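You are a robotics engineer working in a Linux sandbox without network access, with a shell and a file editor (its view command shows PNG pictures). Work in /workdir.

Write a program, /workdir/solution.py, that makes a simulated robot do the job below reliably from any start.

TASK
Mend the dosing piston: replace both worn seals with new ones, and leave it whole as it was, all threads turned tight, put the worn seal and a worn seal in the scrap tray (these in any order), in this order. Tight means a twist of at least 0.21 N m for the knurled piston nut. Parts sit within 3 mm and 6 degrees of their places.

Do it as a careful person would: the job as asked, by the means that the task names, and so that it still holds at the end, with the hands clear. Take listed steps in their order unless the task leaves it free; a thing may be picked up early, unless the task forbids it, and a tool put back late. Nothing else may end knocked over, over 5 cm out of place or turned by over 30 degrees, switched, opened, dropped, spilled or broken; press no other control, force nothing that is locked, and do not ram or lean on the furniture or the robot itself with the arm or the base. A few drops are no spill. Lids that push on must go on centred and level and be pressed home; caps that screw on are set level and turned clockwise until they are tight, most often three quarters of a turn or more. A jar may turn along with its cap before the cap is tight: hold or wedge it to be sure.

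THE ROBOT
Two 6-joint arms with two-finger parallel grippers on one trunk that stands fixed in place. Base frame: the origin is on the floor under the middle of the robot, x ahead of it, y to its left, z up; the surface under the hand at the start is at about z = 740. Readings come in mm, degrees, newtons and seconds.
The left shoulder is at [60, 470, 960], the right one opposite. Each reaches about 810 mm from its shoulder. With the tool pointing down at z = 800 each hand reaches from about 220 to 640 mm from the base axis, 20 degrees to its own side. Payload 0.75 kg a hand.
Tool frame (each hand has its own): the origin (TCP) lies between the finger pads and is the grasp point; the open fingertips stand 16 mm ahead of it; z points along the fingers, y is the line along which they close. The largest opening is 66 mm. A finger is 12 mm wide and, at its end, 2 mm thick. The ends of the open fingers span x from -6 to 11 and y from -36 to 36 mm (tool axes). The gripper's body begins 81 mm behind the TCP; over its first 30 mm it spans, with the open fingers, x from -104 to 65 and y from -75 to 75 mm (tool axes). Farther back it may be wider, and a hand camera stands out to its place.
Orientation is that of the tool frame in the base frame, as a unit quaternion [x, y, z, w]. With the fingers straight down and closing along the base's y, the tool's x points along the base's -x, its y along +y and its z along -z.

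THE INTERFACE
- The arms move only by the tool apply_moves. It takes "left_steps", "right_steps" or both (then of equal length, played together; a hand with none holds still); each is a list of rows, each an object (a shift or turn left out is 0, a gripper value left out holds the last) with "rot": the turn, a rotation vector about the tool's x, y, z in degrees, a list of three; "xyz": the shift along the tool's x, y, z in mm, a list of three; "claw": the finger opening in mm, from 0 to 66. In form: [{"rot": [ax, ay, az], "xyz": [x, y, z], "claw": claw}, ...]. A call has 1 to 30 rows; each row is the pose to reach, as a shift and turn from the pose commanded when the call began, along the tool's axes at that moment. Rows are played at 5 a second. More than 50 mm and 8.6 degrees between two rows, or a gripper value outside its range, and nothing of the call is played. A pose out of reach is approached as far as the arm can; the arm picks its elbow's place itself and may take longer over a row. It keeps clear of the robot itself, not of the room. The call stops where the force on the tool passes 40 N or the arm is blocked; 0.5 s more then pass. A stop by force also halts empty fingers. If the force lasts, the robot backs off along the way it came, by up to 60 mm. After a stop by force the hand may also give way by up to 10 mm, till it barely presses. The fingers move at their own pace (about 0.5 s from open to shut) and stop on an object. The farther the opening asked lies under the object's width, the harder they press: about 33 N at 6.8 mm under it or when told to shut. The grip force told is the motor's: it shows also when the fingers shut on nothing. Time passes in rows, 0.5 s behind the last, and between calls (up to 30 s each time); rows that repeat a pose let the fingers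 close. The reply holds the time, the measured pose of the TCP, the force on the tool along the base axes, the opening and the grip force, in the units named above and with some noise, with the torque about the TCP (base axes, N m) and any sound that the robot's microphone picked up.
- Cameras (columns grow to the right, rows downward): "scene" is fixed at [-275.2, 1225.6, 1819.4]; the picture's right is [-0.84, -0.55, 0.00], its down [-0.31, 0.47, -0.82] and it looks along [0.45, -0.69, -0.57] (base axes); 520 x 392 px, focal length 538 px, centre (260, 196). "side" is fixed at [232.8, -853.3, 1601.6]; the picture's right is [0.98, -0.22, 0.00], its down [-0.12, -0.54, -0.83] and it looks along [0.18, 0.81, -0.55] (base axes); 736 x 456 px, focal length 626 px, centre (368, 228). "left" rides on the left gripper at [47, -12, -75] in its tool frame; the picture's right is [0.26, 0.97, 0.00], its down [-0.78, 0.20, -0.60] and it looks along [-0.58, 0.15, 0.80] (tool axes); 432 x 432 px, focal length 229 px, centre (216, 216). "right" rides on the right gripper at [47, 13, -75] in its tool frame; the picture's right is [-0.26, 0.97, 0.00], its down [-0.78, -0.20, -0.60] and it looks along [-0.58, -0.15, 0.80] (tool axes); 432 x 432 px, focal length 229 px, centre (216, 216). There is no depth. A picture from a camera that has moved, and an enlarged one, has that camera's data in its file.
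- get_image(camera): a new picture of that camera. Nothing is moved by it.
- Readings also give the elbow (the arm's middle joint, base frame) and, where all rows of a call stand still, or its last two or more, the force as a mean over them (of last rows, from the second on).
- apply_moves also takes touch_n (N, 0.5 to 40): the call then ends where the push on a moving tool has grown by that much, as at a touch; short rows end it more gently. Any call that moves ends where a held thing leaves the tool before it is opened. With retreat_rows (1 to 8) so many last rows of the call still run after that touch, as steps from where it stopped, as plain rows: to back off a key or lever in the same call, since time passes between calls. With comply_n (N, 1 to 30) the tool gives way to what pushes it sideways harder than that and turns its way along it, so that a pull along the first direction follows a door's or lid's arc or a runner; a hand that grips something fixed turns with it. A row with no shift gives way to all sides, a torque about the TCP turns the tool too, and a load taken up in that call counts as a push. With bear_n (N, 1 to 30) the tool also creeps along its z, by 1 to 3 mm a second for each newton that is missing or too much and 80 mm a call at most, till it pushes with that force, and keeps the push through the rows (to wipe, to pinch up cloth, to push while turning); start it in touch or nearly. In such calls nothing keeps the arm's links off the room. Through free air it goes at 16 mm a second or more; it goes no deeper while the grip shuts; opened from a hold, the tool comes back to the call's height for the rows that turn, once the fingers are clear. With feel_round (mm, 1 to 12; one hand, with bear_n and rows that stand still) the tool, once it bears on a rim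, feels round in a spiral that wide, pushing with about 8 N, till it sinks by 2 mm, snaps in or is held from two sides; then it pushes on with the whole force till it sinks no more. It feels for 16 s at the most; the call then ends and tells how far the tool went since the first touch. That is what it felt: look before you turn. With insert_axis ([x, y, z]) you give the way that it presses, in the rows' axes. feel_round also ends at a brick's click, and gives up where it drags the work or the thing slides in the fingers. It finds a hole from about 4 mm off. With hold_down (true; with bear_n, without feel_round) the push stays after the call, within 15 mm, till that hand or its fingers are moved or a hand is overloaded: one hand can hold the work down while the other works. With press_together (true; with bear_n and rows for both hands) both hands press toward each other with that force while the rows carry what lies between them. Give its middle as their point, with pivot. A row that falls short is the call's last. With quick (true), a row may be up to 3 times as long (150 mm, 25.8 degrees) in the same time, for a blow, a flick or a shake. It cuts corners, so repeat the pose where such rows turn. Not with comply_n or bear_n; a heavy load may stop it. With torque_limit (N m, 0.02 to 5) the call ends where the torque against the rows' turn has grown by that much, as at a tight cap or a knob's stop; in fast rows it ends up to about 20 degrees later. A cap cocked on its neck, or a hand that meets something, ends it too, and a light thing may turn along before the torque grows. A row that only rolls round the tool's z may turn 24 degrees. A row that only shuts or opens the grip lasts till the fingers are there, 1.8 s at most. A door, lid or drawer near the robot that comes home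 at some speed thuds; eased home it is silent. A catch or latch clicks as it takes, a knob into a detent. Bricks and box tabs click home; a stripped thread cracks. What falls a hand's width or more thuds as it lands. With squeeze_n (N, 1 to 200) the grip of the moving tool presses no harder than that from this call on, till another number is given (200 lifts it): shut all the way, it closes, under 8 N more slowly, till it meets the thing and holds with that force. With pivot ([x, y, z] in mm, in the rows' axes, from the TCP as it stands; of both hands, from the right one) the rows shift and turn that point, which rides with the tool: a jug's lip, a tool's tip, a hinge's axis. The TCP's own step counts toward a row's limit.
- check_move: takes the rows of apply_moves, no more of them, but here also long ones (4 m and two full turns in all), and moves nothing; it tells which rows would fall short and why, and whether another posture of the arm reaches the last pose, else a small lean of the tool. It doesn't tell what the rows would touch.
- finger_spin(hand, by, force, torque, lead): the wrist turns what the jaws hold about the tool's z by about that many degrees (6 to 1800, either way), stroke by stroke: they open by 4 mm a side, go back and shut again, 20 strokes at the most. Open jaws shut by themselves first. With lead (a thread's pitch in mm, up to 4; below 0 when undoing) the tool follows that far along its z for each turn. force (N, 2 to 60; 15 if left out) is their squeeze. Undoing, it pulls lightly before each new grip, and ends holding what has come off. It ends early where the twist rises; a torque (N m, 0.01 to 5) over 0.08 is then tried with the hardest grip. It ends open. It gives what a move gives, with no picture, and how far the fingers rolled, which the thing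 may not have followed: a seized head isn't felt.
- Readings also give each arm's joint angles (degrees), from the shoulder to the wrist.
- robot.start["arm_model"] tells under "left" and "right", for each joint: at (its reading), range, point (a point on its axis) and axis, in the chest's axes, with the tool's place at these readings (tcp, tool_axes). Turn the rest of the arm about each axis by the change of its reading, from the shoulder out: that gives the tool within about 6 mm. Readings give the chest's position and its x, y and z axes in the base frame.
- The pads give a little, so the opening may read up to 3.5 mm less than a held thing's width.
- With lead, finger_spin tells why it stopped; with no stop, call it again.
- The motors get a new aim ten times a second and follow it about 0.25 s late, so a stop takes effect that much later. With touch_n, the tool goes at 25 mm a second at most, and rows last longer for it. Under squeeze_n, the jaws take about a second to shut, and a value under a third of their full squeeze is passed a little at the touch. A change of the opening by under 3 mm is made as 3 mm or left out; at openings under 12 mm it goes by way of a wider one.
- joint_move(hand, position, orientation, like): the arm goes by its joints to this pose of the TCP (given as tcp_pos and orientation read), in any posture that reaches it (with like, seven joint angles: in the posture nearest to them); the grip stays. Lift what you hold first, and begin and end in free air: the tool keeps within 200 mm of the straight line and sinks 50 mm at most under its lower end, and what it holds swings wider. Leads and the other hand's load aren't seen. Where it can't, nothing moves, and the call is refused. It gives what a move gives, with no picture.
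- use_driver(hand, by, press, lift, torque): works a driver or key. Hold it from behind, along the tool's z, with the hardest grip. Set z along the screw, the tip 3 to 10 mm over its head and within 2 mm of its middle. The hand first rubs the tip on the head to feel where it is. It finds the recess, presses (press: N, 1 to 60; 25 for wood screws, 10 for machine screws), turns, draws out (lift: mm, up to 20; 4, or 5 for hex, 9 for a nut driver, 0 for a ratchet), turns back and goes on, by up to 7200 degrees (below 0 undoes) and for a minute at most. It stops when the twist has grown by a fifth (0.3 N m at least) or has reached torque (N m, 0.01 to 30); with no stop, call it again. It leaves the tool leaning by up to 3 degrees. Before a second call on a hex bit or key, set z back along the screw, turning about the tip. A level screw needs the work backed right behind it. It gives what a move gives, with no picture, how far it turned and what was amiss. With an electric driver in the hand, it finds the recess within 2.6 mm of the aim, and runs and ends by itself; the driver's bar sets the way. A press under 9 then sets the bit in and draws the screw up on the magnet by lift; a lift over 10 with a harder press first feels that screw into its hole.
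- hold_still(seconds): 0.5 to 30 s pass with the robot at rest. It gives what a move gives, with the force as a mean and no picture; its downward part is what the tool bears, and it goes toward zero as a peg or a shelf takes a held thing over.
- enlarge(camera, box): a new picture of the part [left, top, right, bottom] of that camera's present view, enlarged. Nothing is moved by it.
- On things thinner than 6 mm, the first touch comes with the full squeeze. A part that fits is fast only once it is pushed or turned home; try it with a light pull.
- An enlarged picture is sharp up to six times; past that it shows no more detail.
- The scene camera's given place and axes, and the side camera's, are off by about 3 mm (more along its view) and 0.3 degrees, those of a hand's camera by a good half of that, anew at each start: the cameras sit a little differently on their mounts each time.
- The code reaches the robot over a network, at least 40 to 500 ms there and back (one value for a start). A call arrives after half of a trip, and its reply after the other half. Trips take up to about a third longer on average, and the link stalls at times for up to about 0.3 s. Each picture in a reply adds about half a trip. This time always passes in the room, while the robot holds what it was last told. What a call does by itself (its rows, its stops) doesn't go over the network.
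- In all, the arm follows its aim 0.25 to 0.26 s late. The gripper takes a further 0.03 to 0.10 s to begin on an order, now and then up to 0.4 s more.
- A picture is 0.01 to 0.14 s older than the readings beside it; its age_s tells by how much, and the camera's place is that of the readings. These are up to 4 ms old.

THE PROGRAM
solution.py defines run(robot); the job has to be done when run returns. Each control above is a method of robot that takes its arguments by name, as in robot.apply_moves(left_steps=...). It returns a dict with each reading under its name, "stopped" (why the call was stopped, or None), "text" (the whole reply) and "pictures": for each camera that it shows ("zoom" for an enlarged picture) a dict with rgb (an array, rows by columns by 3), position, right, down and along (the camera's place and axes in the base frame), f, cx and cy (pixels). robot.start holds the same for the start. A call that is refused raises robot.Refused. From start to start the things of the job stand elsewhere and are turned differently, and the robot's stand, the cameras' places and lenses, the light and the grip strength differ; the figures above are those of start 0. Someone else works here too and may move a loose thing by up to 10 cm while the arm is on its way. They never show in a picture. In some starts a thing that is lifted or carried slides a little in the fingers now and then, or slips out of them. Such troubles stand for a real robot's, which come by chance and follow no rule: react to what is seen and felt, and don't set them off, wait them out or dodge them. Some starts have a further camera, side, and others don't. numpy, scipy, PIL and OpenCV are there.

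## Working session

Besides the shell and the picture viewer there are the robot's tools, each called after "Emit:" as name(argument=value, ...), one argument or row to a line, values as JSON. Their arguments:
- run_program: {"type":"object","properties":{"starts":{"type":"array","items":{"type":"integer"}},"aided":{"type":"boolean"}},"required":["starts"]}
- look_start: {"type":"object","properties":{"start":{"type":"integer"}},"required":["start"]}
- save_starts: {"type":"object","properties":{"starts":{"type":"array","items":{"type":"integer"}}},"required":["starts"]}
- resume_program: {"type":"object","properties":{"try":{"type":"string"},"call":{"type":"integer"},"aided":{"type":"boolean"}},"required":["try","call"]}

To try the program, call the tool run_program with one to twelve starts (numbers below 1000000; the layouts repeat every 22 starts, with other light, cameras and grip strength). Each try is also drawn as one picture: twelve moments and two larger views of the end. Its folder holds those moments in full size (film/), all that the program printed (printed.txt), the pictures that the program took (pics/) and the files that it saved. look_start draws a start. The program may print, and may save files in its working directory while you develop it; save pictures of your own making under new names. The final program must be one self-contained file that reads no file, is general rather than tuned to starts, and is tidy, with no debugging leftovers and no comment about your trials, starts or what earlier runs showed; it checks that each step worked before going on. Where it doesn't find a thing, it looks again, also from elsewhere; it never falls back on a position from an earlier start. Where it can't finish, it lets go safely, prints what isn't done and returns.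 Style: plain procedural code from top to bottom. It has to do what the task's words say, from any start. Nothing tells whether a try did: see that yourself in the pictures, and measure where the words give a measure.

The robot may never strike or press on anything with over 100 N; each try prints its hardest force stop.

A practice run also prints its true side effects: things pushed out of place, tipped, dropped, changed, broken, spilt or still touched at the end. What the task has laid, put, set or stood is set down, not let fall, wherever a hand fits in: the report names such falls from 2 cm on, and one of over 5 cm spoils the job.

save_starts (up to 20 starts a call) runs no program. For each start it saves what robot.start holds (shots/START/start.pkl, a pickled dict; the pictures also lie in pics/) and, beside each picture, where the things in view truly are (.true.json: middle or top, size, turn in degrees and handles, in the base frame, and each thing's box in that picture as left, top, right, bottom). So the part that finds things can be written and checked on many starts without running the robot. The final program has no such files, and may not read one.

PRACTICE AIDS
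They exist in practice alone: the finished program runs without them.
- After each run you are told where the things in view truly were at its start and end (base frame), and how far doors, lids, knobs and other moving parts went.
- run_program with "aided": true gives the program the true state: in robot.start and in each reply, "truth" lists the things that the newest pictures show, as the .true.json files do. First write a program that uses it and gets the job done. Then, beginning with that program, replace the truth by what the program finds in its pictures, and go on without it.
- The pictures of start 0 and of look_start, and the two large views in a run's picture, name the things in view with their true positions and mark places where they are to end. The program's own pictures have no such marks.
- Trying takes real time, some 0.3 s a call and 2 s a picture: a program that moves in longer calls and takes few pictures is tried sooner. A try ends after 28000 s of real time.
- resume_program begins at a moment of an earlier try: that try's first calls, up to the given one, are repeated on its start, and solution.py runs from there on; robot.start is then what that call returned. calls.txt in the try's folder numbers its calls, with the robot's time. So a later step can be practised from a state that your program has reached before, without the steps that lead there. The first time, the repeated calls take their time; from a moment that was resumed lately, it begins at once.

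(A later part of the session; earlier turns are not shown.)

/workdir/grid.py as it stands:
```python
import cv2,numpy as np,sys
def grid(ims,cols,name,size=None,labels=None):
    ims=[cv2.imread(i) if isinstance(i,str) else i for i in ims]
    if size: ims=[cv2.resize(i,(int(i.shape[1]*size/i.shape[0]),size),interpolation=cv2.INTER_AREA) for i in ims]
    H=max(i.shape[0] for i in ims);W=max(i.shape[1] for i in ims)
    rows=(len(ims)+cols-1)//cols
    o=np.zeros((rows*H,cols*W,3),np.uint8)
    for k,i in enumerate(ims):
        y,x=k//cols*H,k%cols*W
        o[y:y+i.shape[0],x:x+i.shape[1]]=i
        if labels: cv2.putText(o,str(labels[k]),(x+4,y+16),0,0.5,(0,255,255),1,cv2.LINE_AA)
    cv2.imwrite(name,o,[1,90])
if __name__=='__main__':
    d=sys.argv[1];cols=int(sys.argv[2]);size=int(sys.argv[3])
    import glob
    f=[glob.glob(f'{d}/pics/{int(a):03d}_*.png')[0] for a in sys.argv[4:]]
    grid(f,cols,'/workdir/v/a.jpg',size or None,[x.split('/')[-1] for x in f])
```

```bash
cd /workdir; cat src/f_task.py src/z_debug.py; cat an18.py; cat dbg.py
```

```text
# ---------------------------------------------------------------- handling the parts

def grasp(hand, part, grip):
    """Shuts the fingers on a part, and checks by their opening that it is the one."""
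    soft = part['kind'] == 'new seal'
    relax(hand, 0, 9 if soft else 4, squeeze_n=5 if soft else 200)
    note('  shut', opening(hand), S['reading'][hand + '_finger_force'])  #D
    if not -6 < opening(hand) - 2 * PARTS[part['kind']][0] < 1:
        raise Trouble('the fingers did not shut on the ' + part['kind'])
    S['held'] = {'hand': hand, 'part': part, 'grip': grip, 'width': opening(hand)}


def release(hand, width):
    S['held'] = None
    relax(hand)
    relax(hand, width, 2)


def see_piston(hand, yaw=0.):
    """Measures the piston's place from above, with whatever is held kept out of the line of sight."""
    top = S['piston'] + UP * STUD
    for yaw in (yaw, yaw + 60, yaw - 60):
        R = upright(hand, top, yaw)
        p = top + UP * 32 - R[:, 0] * (28 if S['held'] else 0)
        travel(hand, p, R)
        picture = look(hand, top + (p - top) * .3 * bool(S['held']) - UP * 12, 55 if S['held'] else 42)
        if S['held']:
            picture = measure_held(hand, picture)
        place = measure(hand, picture, piston_shape(S['count']), S['piston'], 10)
        if place is not None:
            S['piston'] = place
            return
    raise Trouble('the piston is not seen as it should be')


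def least_lean(hand, kind, place):
    """The grip with the least lean that reaches a part at this place."""
    for lean in range(20):
        grip = grip_for(kind, lean)
        if posture(hand, *holding_pose(hand, place, grip, 0), 1) is not None:
            return grip
    raise Trouble('the piston is out of reach')


def creep(hand, shift, steps):
    """Pushes the tool lightly along, step by step. Tells how far it went."""
    start = pose(hand)[0]
    for _ in range(steps):
        play(hand, [nudge_aim(hand, shift)])
    return (pose(hand)[0] - start) @ shift / length(shift)


def see_nut(hand, guess):
    place, _, quality = fit(look(hand, guess + UP * 12, 30), part_shape('nut'), guess, np.eye(3), [4, 4, 4, 2, 2, 0])
    note('  nut', place - S['piston'] - UP * SEATS[4], quality, pose(hand)[0] - S['piston'], np.degrees(pose(hand)[1][:2, 2]))  #D
    return place if quality > GOOD else guess


def undo_nut(hand):
    """Turns the nut off stroke by stroke, and ends holding it."""
    see_piston(hand)
    seat = place = S['piston'] + UP * SEATS[4]
    p, R = holding_pose(hand, seat, grip_for('nut'), 0)
    glide(hand, p, leaned(hand, p + UP * 10, R, 0), wide_for('nut'))
    for _ in range(14):
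        roll(hand, 150, 42)
        place = see_nut(hand, place)
        settle(hand, place + p - seat, 1.)
        grasp(hand, {'kind': 'nut'}, grip_for('nut'))
        roll(hand, -150)
        place = place + UP * 1.25
        note('  turned', joints(hand)[5], opening(hand))  #D
        if place[2] - seat[2] > 6.5:
            went = creep(hand, UP * 5, 2)
            note('  pulled', went)  #D
            if went > 5:
                S['count'] = 4
                return
        release(hand, 42)
    raise Trouble('the nut does not come off')


def take_off(hand):
    """Lifts the top part off the piston."""
    see_piston(hand)
    kind, seat = WORN_STACK[S['count'] - 1], S['piston'] + UP * SEATS[S['count'] - 1]
    grip = least_lean(hand, kind, S['piston'] + UP * (STUD + 5))
    p, R = holding_pose(hand, seat, grip, 0)
    glide(hand, p, R, wide_for(kind))
    settle(hand, p)
    grasp(hand, {'kind': kind}, grip)
    p = pose(hand)[0]
    glide(hand, p + UP * (STUD + 5 - SEATS[S['count'] - 1]), R, last=5, fastest=6)
    note('  lifted', pose(hand)[0] - p)  #D
    S['count'] -= 1


def set_down(hand, place, yaw, width):
    """Sets the held part down at this place."""
    held = S['held']
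    travel(hand, *holding_pose(hand, place + UP * 25, held['grip'], yaw))
    p, R = holding_pose(hand, place, held['grip'], yaw)
    glide(hand, p - UP * 4, R, last=2, fastest=8)
    note('  down', pose(hand)[0] - p)  #D
    held['part']['place'] = pose(hand)[0] + pose(hand)[1] @ held['grip'][0]
    S['loose'].append(held['part'])
    release(hand, width)


def park(hand):
    """Sets the held part down on a free spot of the table."""
    held = S['held']
    rise(hand)
    measure_held(hand, look(hand, pose(hand)[0] + UP * -10, 42))
    width = wide_for(held['part']['kind'])
    for spot in free_spots():
        way = best_way(hand, spot, [held['grip']], width)
        if way and way[0] < 60:
            note('park', held['part']['kind'], spot, way[0], way[2])  #D
            return set_down(hand, spot, way[2], width)
    raise Trouble('there is no free spot on the table')


def pick_up(hand, part, grips):
    """Takes a part from the table."""
    kind, width = part['kind'], wide_for(part['kind'])
    _, grip, yaw = best_way(hand, part['place'], grips, width, part)
    note('pick', kind, part['place'], _, np.degrees(grip[1][0]), yaw)  #D
    for height, spread in ((55, 22), (16, 5)):
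        p, R = holding_pose(hand, part['place'] + UP * height, grip, yaw)
        if height > 20:
            travel(hand, p, R, width)
        else:
            glide(hand, p, R)
        place = measure(hand, look(hand, part['place'] + UP * 8, 35 + spread), part_shape(kind), part['place'], spread)
        if place is None:
            raise Trouble('the %s is not where it was' % kind)
        part['place'] = place
    p, R = holding_pose(hand, part['place'], grip, yaw)
    glide(hand, p, R)
    settle(hand, p, 1.)
    grasp(hand, part, grip)
    S['loose'] = [other for other in S['loose'] if other is not part]


def put_on(hand):
    """Threads the held part onto the piston and presses it home."""
    see_piston(hand)
    kind, grip = S['held']['part']['kind'], S['held']['grip']
    entry = SLEEVE if PARTS[kind][1] > 10 else STUD
    yaw = 140 if kind == 'nut' else 0
    p, R = holding_pose(hand, S['piston'], grip, yaw)
    R = leaned(hand, p + UP * (STUD + 3), R, 0)
    p = S['piston'] - R @ grip[0]
    glide(hand, p + UP * (STUD + 12), leaned(hand, p + UP * (STUD + 12), R, 0), last=5)
    glide(hand, p + UP * (entry + 2.5), R, fastest=8)
    settle(hand, p + UP * (entry + 2.5), .5)
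    look(hand, S['piston'] + UP * entry, 45)  #D
    for _ in range(3):
        play(hand, [nudge_aim(hand, UP * -4)])
        note('  enter', pose(hand)[0] - p - UP * entry, S['reading'][hand + '_contact_force'])  #D
    truth('entered')  #D
    if kind == 'nut':
        return
    seat = SEATS[S['count']]
    for depth in (0, -5, -10):
        glide(hand, np.r_[pose(hand)[0][:2], p[2] + seat + depth], R, last=2, fastest=5)
        note('  push', pose(hand)[0] - p - UP * seat, S['reading'][hand + '_contact_force'])  #D
    measure_held(hand, look(hand, S['piston'] + UP * (seat + 8), 42))
    release(hand, wide_for(kind))
    S['count'] += 1


def screw_on(hand):
    seat = S['piston'] + UP * SEATS[4]
    place = seat + UP * 9
    p, R = holding_pose(hand, seat, grip_for('nut'), 0)
    for _ in range(12):
        if place[2] - seat[2] > 2.5:
            roll(hand, 150)
        else:
            for angle in range(-100, 151, 50):
                whole = roll(hand, angle, step=5, torque_limit=.3)
                note('  slow', angle, joints(hand)[5], S['reading'][hand + '_ft_torque'], opening(hand))  #D
                if not whole:
                    for _ in range(5):  #D
                        roll(hand, S['aim'][hand][5] + 1.)  #D
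                        note('  more', S['aim'][hand][5], joints(hand)[5], S['reading'][hand + '_ft_torque'], opening(hand))  #D
                    release(hand, 50)
                    S['count'] = 5
                    return
        note('  turned', joints(hand)[5], opening(hand), pose(hand)[0] - p, S['reading'][hand + '_ft_torque'])  #D
        release(hand, 42)
        roll(hand, -150, 42)
        place = see_nut(hand, place - UP * 1.25)
        settle(hand, place + p - seat, 1.)
        grasp(hand, {'kind': 'nut'}, grip_for('nut'))
    raise Trouble('the nut does not go on')


def run(robot):
  if not resumed(robot):
    S.update(robot=robot, reading=robot.start, aim={}, adrift={}, held=None, camera={}, aligned=set(), loose=[], count=5, stripped=False,
             tilt={hand: np.eye(3) for hand in SHOULDER}, doubt={hand: 8. for hand in SHOULDER}, cameras=robot.start['pictures'])
    for hand in SHOULDER:
        p, R = tool(hand)
        S['camera'][hand] = placed(robot.start['pictures'][hand], -p @ R, R.T)
    S['hand'] = find_all()
  if 1:
    try:
        hand = S['hand']
        if not S['stripped']:
            align_camera(hand)
            undo_nut(hand)
            park(hand)
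            while S['count']:
                take_off(hand)
                park(hand)
            S['stripped'] = True
        for kind in NEW_STACK[S['count']:]:
            checkpoint(kind)
            part = [part for part in S['loose'] if part['kind'] == kind][-1]
            pick_up(hand, part, [grip_for(kind, lean) for lean in range(0, 20, 2)])
            put_on(hand)
            truth('put')
        screw_on(hand)
        see_piston(hand)
    except (Trouble, robot.Refused) as trouble:
        print('Not done:', trouble)
    finally:  #D
        dump()  #D
import pickle as _pickle
np.set_printoptions(precision=2, suppress=True, linewidth=220)
LOG = []
MOVES = []
OUT = open('log.txt', 'w')
def note(*a):
    print('%4d %6.1f' % (len(LOG), S['reading']['clock']), *[round(x, 2) if isinstance(x, float) else x for x in a], file=OUT, flush=True)
def record(control, arguments, reply):
    pics = {c: dict(p, rgb=cv2.imencode('.png', p['rgb'])[1]) for c, p in reply.get('pictures', {}).items()}
    LOG.append((control, arguments, {a: b for a, b in reply.items() if a != 'pictures'}, pics, {a: b for a, b in S['reading'].items() if a not in ('pictures', 'truth')}))
    if 'heard' in reply.get('text', ''):
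        note('HEARD', [t for t in reply['text'].split('\n') if 'heard' in t])
def note_move(hand, p, q, heading, last):
    MOVES.append((len(LOG), hand, p, q, heading, last, tool(hand)[0], joints(hand), S['aim'][hand], opening(hand)))
FITS = []
def dump():
    _pickle.dump(dict(log=LOG, moves=MOVES, fits=FITS), open('log.pkl', 'wb'))
def thing(name):
    return [np.array(t.get('centre', t.get('top')), float) for t in S['robot'].start['truth'] if t['name'] == name]
def note_fit(picture, shape, guess, guess_R, spread, best):
    FITS.append(dict(n=picture.get('n'), cam={k: v for k, v in picture.items() if k not in ('rgb', 'mask')}, mask=cv2.imencode('.png', picture['mask'])[1] if 'mask' in picture else None, shape={k: (v.astype(np.float32) if k == 'edges' else v) for k, v in shape.items()}, guess=(guess, guess_R, spread), best=best))
def checkpoint(name):
    note('CHECKPOINT', name)
    _pickle.dump({k: v for k, v in S.items() if k != 'robot'}, open('cp_%d.pkl' % (len(LOG) + BASE[0]), 'wb'))
BASE = [0]
def resumed(robot):
    if robot.start['clock'] < 5: return False
    f = open('/workdir/resume.txt').read().split()
    S.update(_pickle.load(open('/workdir/runs/%s/cp_%s.pkl' % tuple(f[:2]), 'rb')), robot=robot); BASE[0] = int(f[1])
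    return True
def truth(tag):
    r = call('enlarge', camera='side' if 'side' in S['cameras'] else 'scene', box=side_box())
    note('    TRUTH', tag, [(t['name'][:5], t['centre'], t['tilt']) for t in r.get('truth', []) if 'centre' in t and 'tilt' in t and np.hypot(*(np.array(t['centre'][:2]) - S['piston'][:2])) < 50])
def side_box():
    c = S['cameras'].get('side', S['cameras']['scene']); u = project(c, S['piston'] + UP * 35); r = 33
    return [int(u[0] - r), int(u[1] - r), int(u[0] + r), int(u[1] + r)]
from dbg import *
import time,sys
use(globals(),'a_base','b_fit','c_look','d_spot','e_plan')
LAY=pickle.load(open('lay.pkl','rb'))
for i in ([int(a) for a in sys.argv[1:]] or range(22)):
    L=LAY[i]; P=L['P']; depth=((L['leaflet'][0]-P)@L['leaflet'][1])[0]; lf=[1]
    S.update(piston=P,count=0,tilt={h:np.eye(3) for h in SHOULDER},loose=[{'kind':'new seal','place':np.r_[c[:2],740]} for c in L['seals']],tray=L['tray'] or (P+[0,150,0],np.eye(3)),leaflet=L['leaflet'])
    S['worker']=S['active']=min(SHOULDER,key=lambda x:length(P-SHOULDER[x])); t0=time.time()
    f=lambda w:'none' if w['cost']==np.inf else '%s c%d l%d y%d r%d'%(w['hand'][0],w['cost'],-np.degrees(np.arcsin(w['grip'][1][0])),w['yaw'],w['room'])
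    s='%2d d%d%s'%(i,depth,'' if len(lf) else '?')
    for part in S['loose']:
        s+=' ||'
        for S['count'] in (0,2):
            w=taking_way('new seal',part['place'],piston_grips('new seal'))
            if w['cost']>150: w=cheapest([w,taking_way('new seal',part['place'],{h:[grip_for('new seal',l) for l in ALL_LEANS] for h in SHOULDER})]); s+=' F'
            s+=' '+f(w)+';'
    t1=time.time(); S['count']=5; S['loose']=[]; G=tray_grips(); w=cheapest(tray_way(h,G[h]) for h in G)
    s+=' TRAY %d/%d '%(len(G['left']),len(G['right']))+f(w)
    if w['cost']<np.inf:
        S['loose']=[{'kind':'worn seal','place':w['place']}]; G=tray_grips(); s+=', '+f(cheapest(tray_way(h,G[h]) for h in G))
    print(s,'%.0f %.0f'%(t1-t0,time.time()-t1))
import pickle,cv2,numpy as np,glob
from grid import grid
from scipy.spatial.transform import Rotation
np.set_printoptions(precision=2,suppress=True,linewidth=220)
def load(run):
    return pickle.load(open(glob.glob(f'/workdir/runs/{run}')[0]+'/log.pkl','rb'))
def pics(D):
    out=[]
    for i,l in enumerate(D['log']):
        for c,p in l[3].items():
            out.append(dict(p,rgb=cv2.imdecode(p['rgb'],1),n=i+1,reading=l[4],cam=l[1]['camera'],truth=l[2].get('truth')))
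    return out
def bgr(p): return np.ascontiguousarray(p['rgb'][:,:,::-1])
def use(g,*names):
    g.update(note=lambda *a:None,note_fit=lambda *a:None)
    for n in names: exec(open(f'/workdir/src/{n}.py').read(),g)
def draw(g,pic,shape,c,R,k=2,im=None):
    if im is None: im=cv2.resize(bgr(pic),None,fx=k,fy=k,interpolation=cv2.INTER_CUBIC)
    for u in g['visible_edges'](pic,shape,c,R)[1]: cv2.circle(im,tuple((((u+.5)*k-.5)*16).astype(int)),14,(0,255,0),-1,cv2.LINE_AA,4)
    return im
def intool(pic,h):
    r=pic['reading']; p=np.array(r[h+'_tcp_pos']);R=Rotation.from_quat(r[h+'_orientation']).as_matrix()
    return dict(pic,position=(pic['position']-p)@R,**{k:np.array(pic[k])@R for k in('right','down','along')})
def ray(c,uv): return c['along']+(uv[0]+.5-c['cx'])/c['f']*c['right']+(uv[1]+.5-c['cy'])/c['f']*c['down']
import json
def filepic(run,n):
    f=glob.glob(f'/workdir/runs/{run}/pics/{n:03d}_*.png')[0]
    c={k:(np.array(v) if isinstance(v,list) else v) for k,v in json.load(open(f[:-3]+'json')).items()}
    return dict(c,rgb=np.ascontiguousarray(cv2.imread(f)[:,:,::-1]))
```

View /workdir/start0/pics/000_side.png

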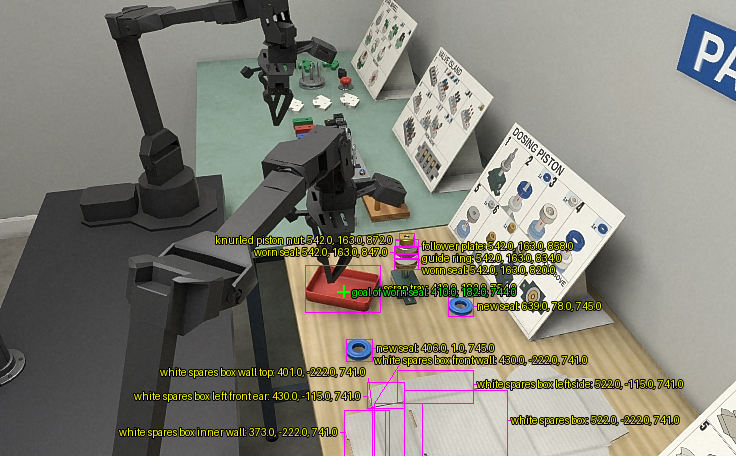

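```bash
cd /workdir; grep -n "def rise" -A32 solution.py | head -60; ls runs | tail -8; grep -n -E "enter|push|pulled|lifted|down|slow|more|shut" runs/016_start6/log.txt | awk '{$1="";print}' | cut -c1-150 | sed -n '8,200p' | grep -v shut
```

```text
618:def rise(hand):
619-    """Goes straight up to the cruising height."""
620-    p, R = pose(hand)
621-    for height in (p[2] + 30, CRUISE):
622-        if pose(hand)[0][2] < min(height, CRUISE) - 10:
623-            above = np.r_[p[:2], min(height, CRUISE)]
624-            glide(hand, above, leaned(hand, above, R, 1), last=12)
625-    if S['adrift'][hand]:
626-        jump(hand, joints(hand))
627-
628-
629-def travel(hand, p, R, claw=None, last=3.):
630-    """Goes to a pose by way of the cruising height."""
631-    rise(hand)
632-    for goal in [np.r_[p[:2], CRUISE]] * int(p[2] < CRUISE - 30) + [p]:
633-        if not glide(hand, goal, leaned(hand, goal, R, 1), claw, last if goal is p else 12):
634-            raise Trouble('the arm was stopped on its way')
635-
636-
637-# ---------------------------------------------------------------- handling the parts
638-
639-def grasp(hand, part, grip):
640-    """Shuts the fingers on a part, and checks by their opening that it is the one."""
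641-    soft = part['kind'] == 'new seal'
642-    relax(hand, 0, 9 if soft else 4, squeeze_n=5 if soft else 200)
643-    note('  shut', opening(hand), S['reading'][hand + '_finger_force'])  #D
644-    if not -6 < opening(hand) - 2 * PARTS[part['kind']][0] < 1:
645-        raise Trouble('the fingers did not shut on the ' + part['kind'])
646-    S['held'] = {'hand': hand, 'part': part, 'grip': grip, 'width': opening(hand)}
647-
648-
649-def release(hand, width):
650-    S['held'] = None
013_start16
013_start5
013_start9
014_start10
014_start6
015_start10
015_start6
016_start6
 64 94.6 pulled 0.2
 72 107.3 pulled 8.0
 78 120.3 down [ 0.99 -1.24 0.65]
 88 134.8 lifted [-1.5 -0.2 26.1]
 93 143.4 down [ 0.83 -0.9 0.2 ]
 105 160.7 lifted [-0.2 0.1 39.2]
 110 169.2 down [ 1. -0.72 0.27]
 120 184.8 lifted [-0.9 0. 54.2]
 125 194.5 down [ 0.83 -1.06 0.09]
 135 211.4 lifted [-0.7 0.7 66.2]
 140 219.1 down [-0.22 0.27 0.44]
 163 248.9 enter [ 0.25 -0.4 -0.01] [1.9, -2.6, -0.1]
 164 249.8 enter [ 0.45 -0.6 -2.31] [2.7, -2.1, 0.8]
 165 250.7 enter [ 0.55 -1.4 -4.61] [2.7, -0.6, 1.0]
 166 250.7 TRUTH entered [('new s', [443.0, 113.0, 854.0], 1)]
 167 253.3 push [ 0.45 -1.5 0.39] [0.4, 0.5, 1.1]
 168 254.9 push [ 0.85 -2.2 -0.81] [-3.3, 5.2, 5.2]
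 169 256.2 push [ 1.25 -2.3 -1.21] [-4.1, 4.8, 10.3]
 190 283.3 enter [ 0.36 -0.3 0.6 ] [1.7, -2.1, 0.0]
 191 284.2 enter [ 0.46 -0.6 -2.5 ] [1.7, -3.2, -0.3]
 192 285.1 enter [ 0.26 -1. -5. ] [1.4, -2.0, 0.1]
 193 285.1 TRUTH entered [('guide', [442.0, 113.0, 856.0], 2), ('new s', [443.0, 112.0, 820.0], 0)]
 194 287.0 push [-0.14 -1. 0.1 ] [-0.4, 0.6, 1.8]
 195 288.1 push [ 0.06 -1.2 -0.1 ] [-2.0, 1.3, 6.0]
 196 289.4 push [ 0.46 -1.4 -0.7 ] [-3.7, 2.5, 12.9]
 224 322.2 enter [ 0.76 -1.11 0.4 ] [1.4, -1.9, 0.0]
 225 323.1 enter [ 1.46 -1.31 -2.7 ] [1.7, -0.7, 0.6]
 226 324.0 enter [ 1.26 -2.61 -5.2 ] [-0.6, -1.2, 3.4]
 227 324.0 TRUTH entered [('new s', [443.0, 112.0, 855.0], 3), ('guide', [442.0, 113.0, 834.0], 0), ('new s', [443.0, 112.0, 820.0], 0)]
 228 325.8 push [ 0.56 -2.21 0. ] [-2.4, 2.3, 0.9]
 229 326.9 push [ 0.06 -2.51 -2.5 ] [-1.1, 0.5, 7.5]
 230 328.2 push [ 0.86 -3.21 -3.5 ] [-1.9, 2.5, 9.4]
 256 358.6 enter [ 0.1 -0.08 -3.31] [2.7, -3.7, -1.2]
 257 359.6 enter [-0.4 -0.18 -7.71] [3.0, -4.1, -1.3]
 258 360.5 enter [ -0.4 -0.58 -12.01] [3.8, -2.8, -1.0]
 259 360.5 TRUTH entered [('new s', [442.0, 112.0, 847.0], 0), ('guide', [442.0, 112.0, 834.0], 0), ('new s', [442.0, 112.0, 820.0], 0), ('follo', [44
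 260 362.3 push [-0.7 -0.58 0.79] [-3.6, 2.9, -1.1]
 261 363.4 push [-0.5 -1.28 -0.41] [-0.2, 0.0, 10.9]
 262 364.7 push [-0.2 -1.58 -0.61] [-4.7, 6.8, 10.0]
 283 393.5 enter [ 0.59 -0.42 -1.43] [3.1, -3.8, 0.3]
 284 394.4 enter [ 0.19 -0.92 -2.43] [1.2, -1.8, 4.4]
 285 395.3 enter [-0.81 -1.62 -4.73] [1.4, -2.6, 3.7]
 286 395.3 TRUTH entered [('new s', [442.0, 112.0, 847.0], 0), ('guide', [442.0, 112.0, 834.0], 0), ('new s', [442.0, 112.0, 820.0], 0), ('follo', [44
 324 456.7 slow -100 -100.5 [0.31, 0.58, 0.07] 29.4
 325 459.6 slow -50 -50.3 [-0.01, 0.07, 0.08] 29.5
 326 462.5 slow 0 -0.3 [-0.17, 0.15, 0.09] 29.1
 327 465.4 slow 50 49.6 [0.0, 0.53, 0.03] 29.2
 328 468.2 slow 100 99.5 [0.3, 0.39, 0.09] 29.4
 329 471.1 slow 150 149.6 [-0.09, 0.06, 0.07] 29.2
 335 481.0 slow -100 -100.7 [0.28, 0.31, 0.07] 28.9
 336 483.9 slow -50 -50.6 [0.15, -0.02, 0.09] 28.3
 337 486.8 slow 0 -0.4 [-0.12, 0.26, 0.09] 27.9
 338 489.7 slow 50 49.4 [0.09, 0.61, 0.07] 28.1
 339 492.6 slow 100 99.3 [0.12, 0.23, 0.08] 28.3
 340 495.4 slow 150 149.7 [0.0, 0.0, 0.07] 28.1
 346 505.8 slow -100 -100.7 [0.11, 0.52, 0.19] 29.2
 347 508.7 slow -50 -50.7 [0.25, 0.23, 0.33] 28.2
 348 513.6 slow 0 -1.6 [-0.08, 0.18, 0.48] 28.1
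 349 517.7 slow 50 49.7 [0.12, 0.16, 0.04] 24.6
```

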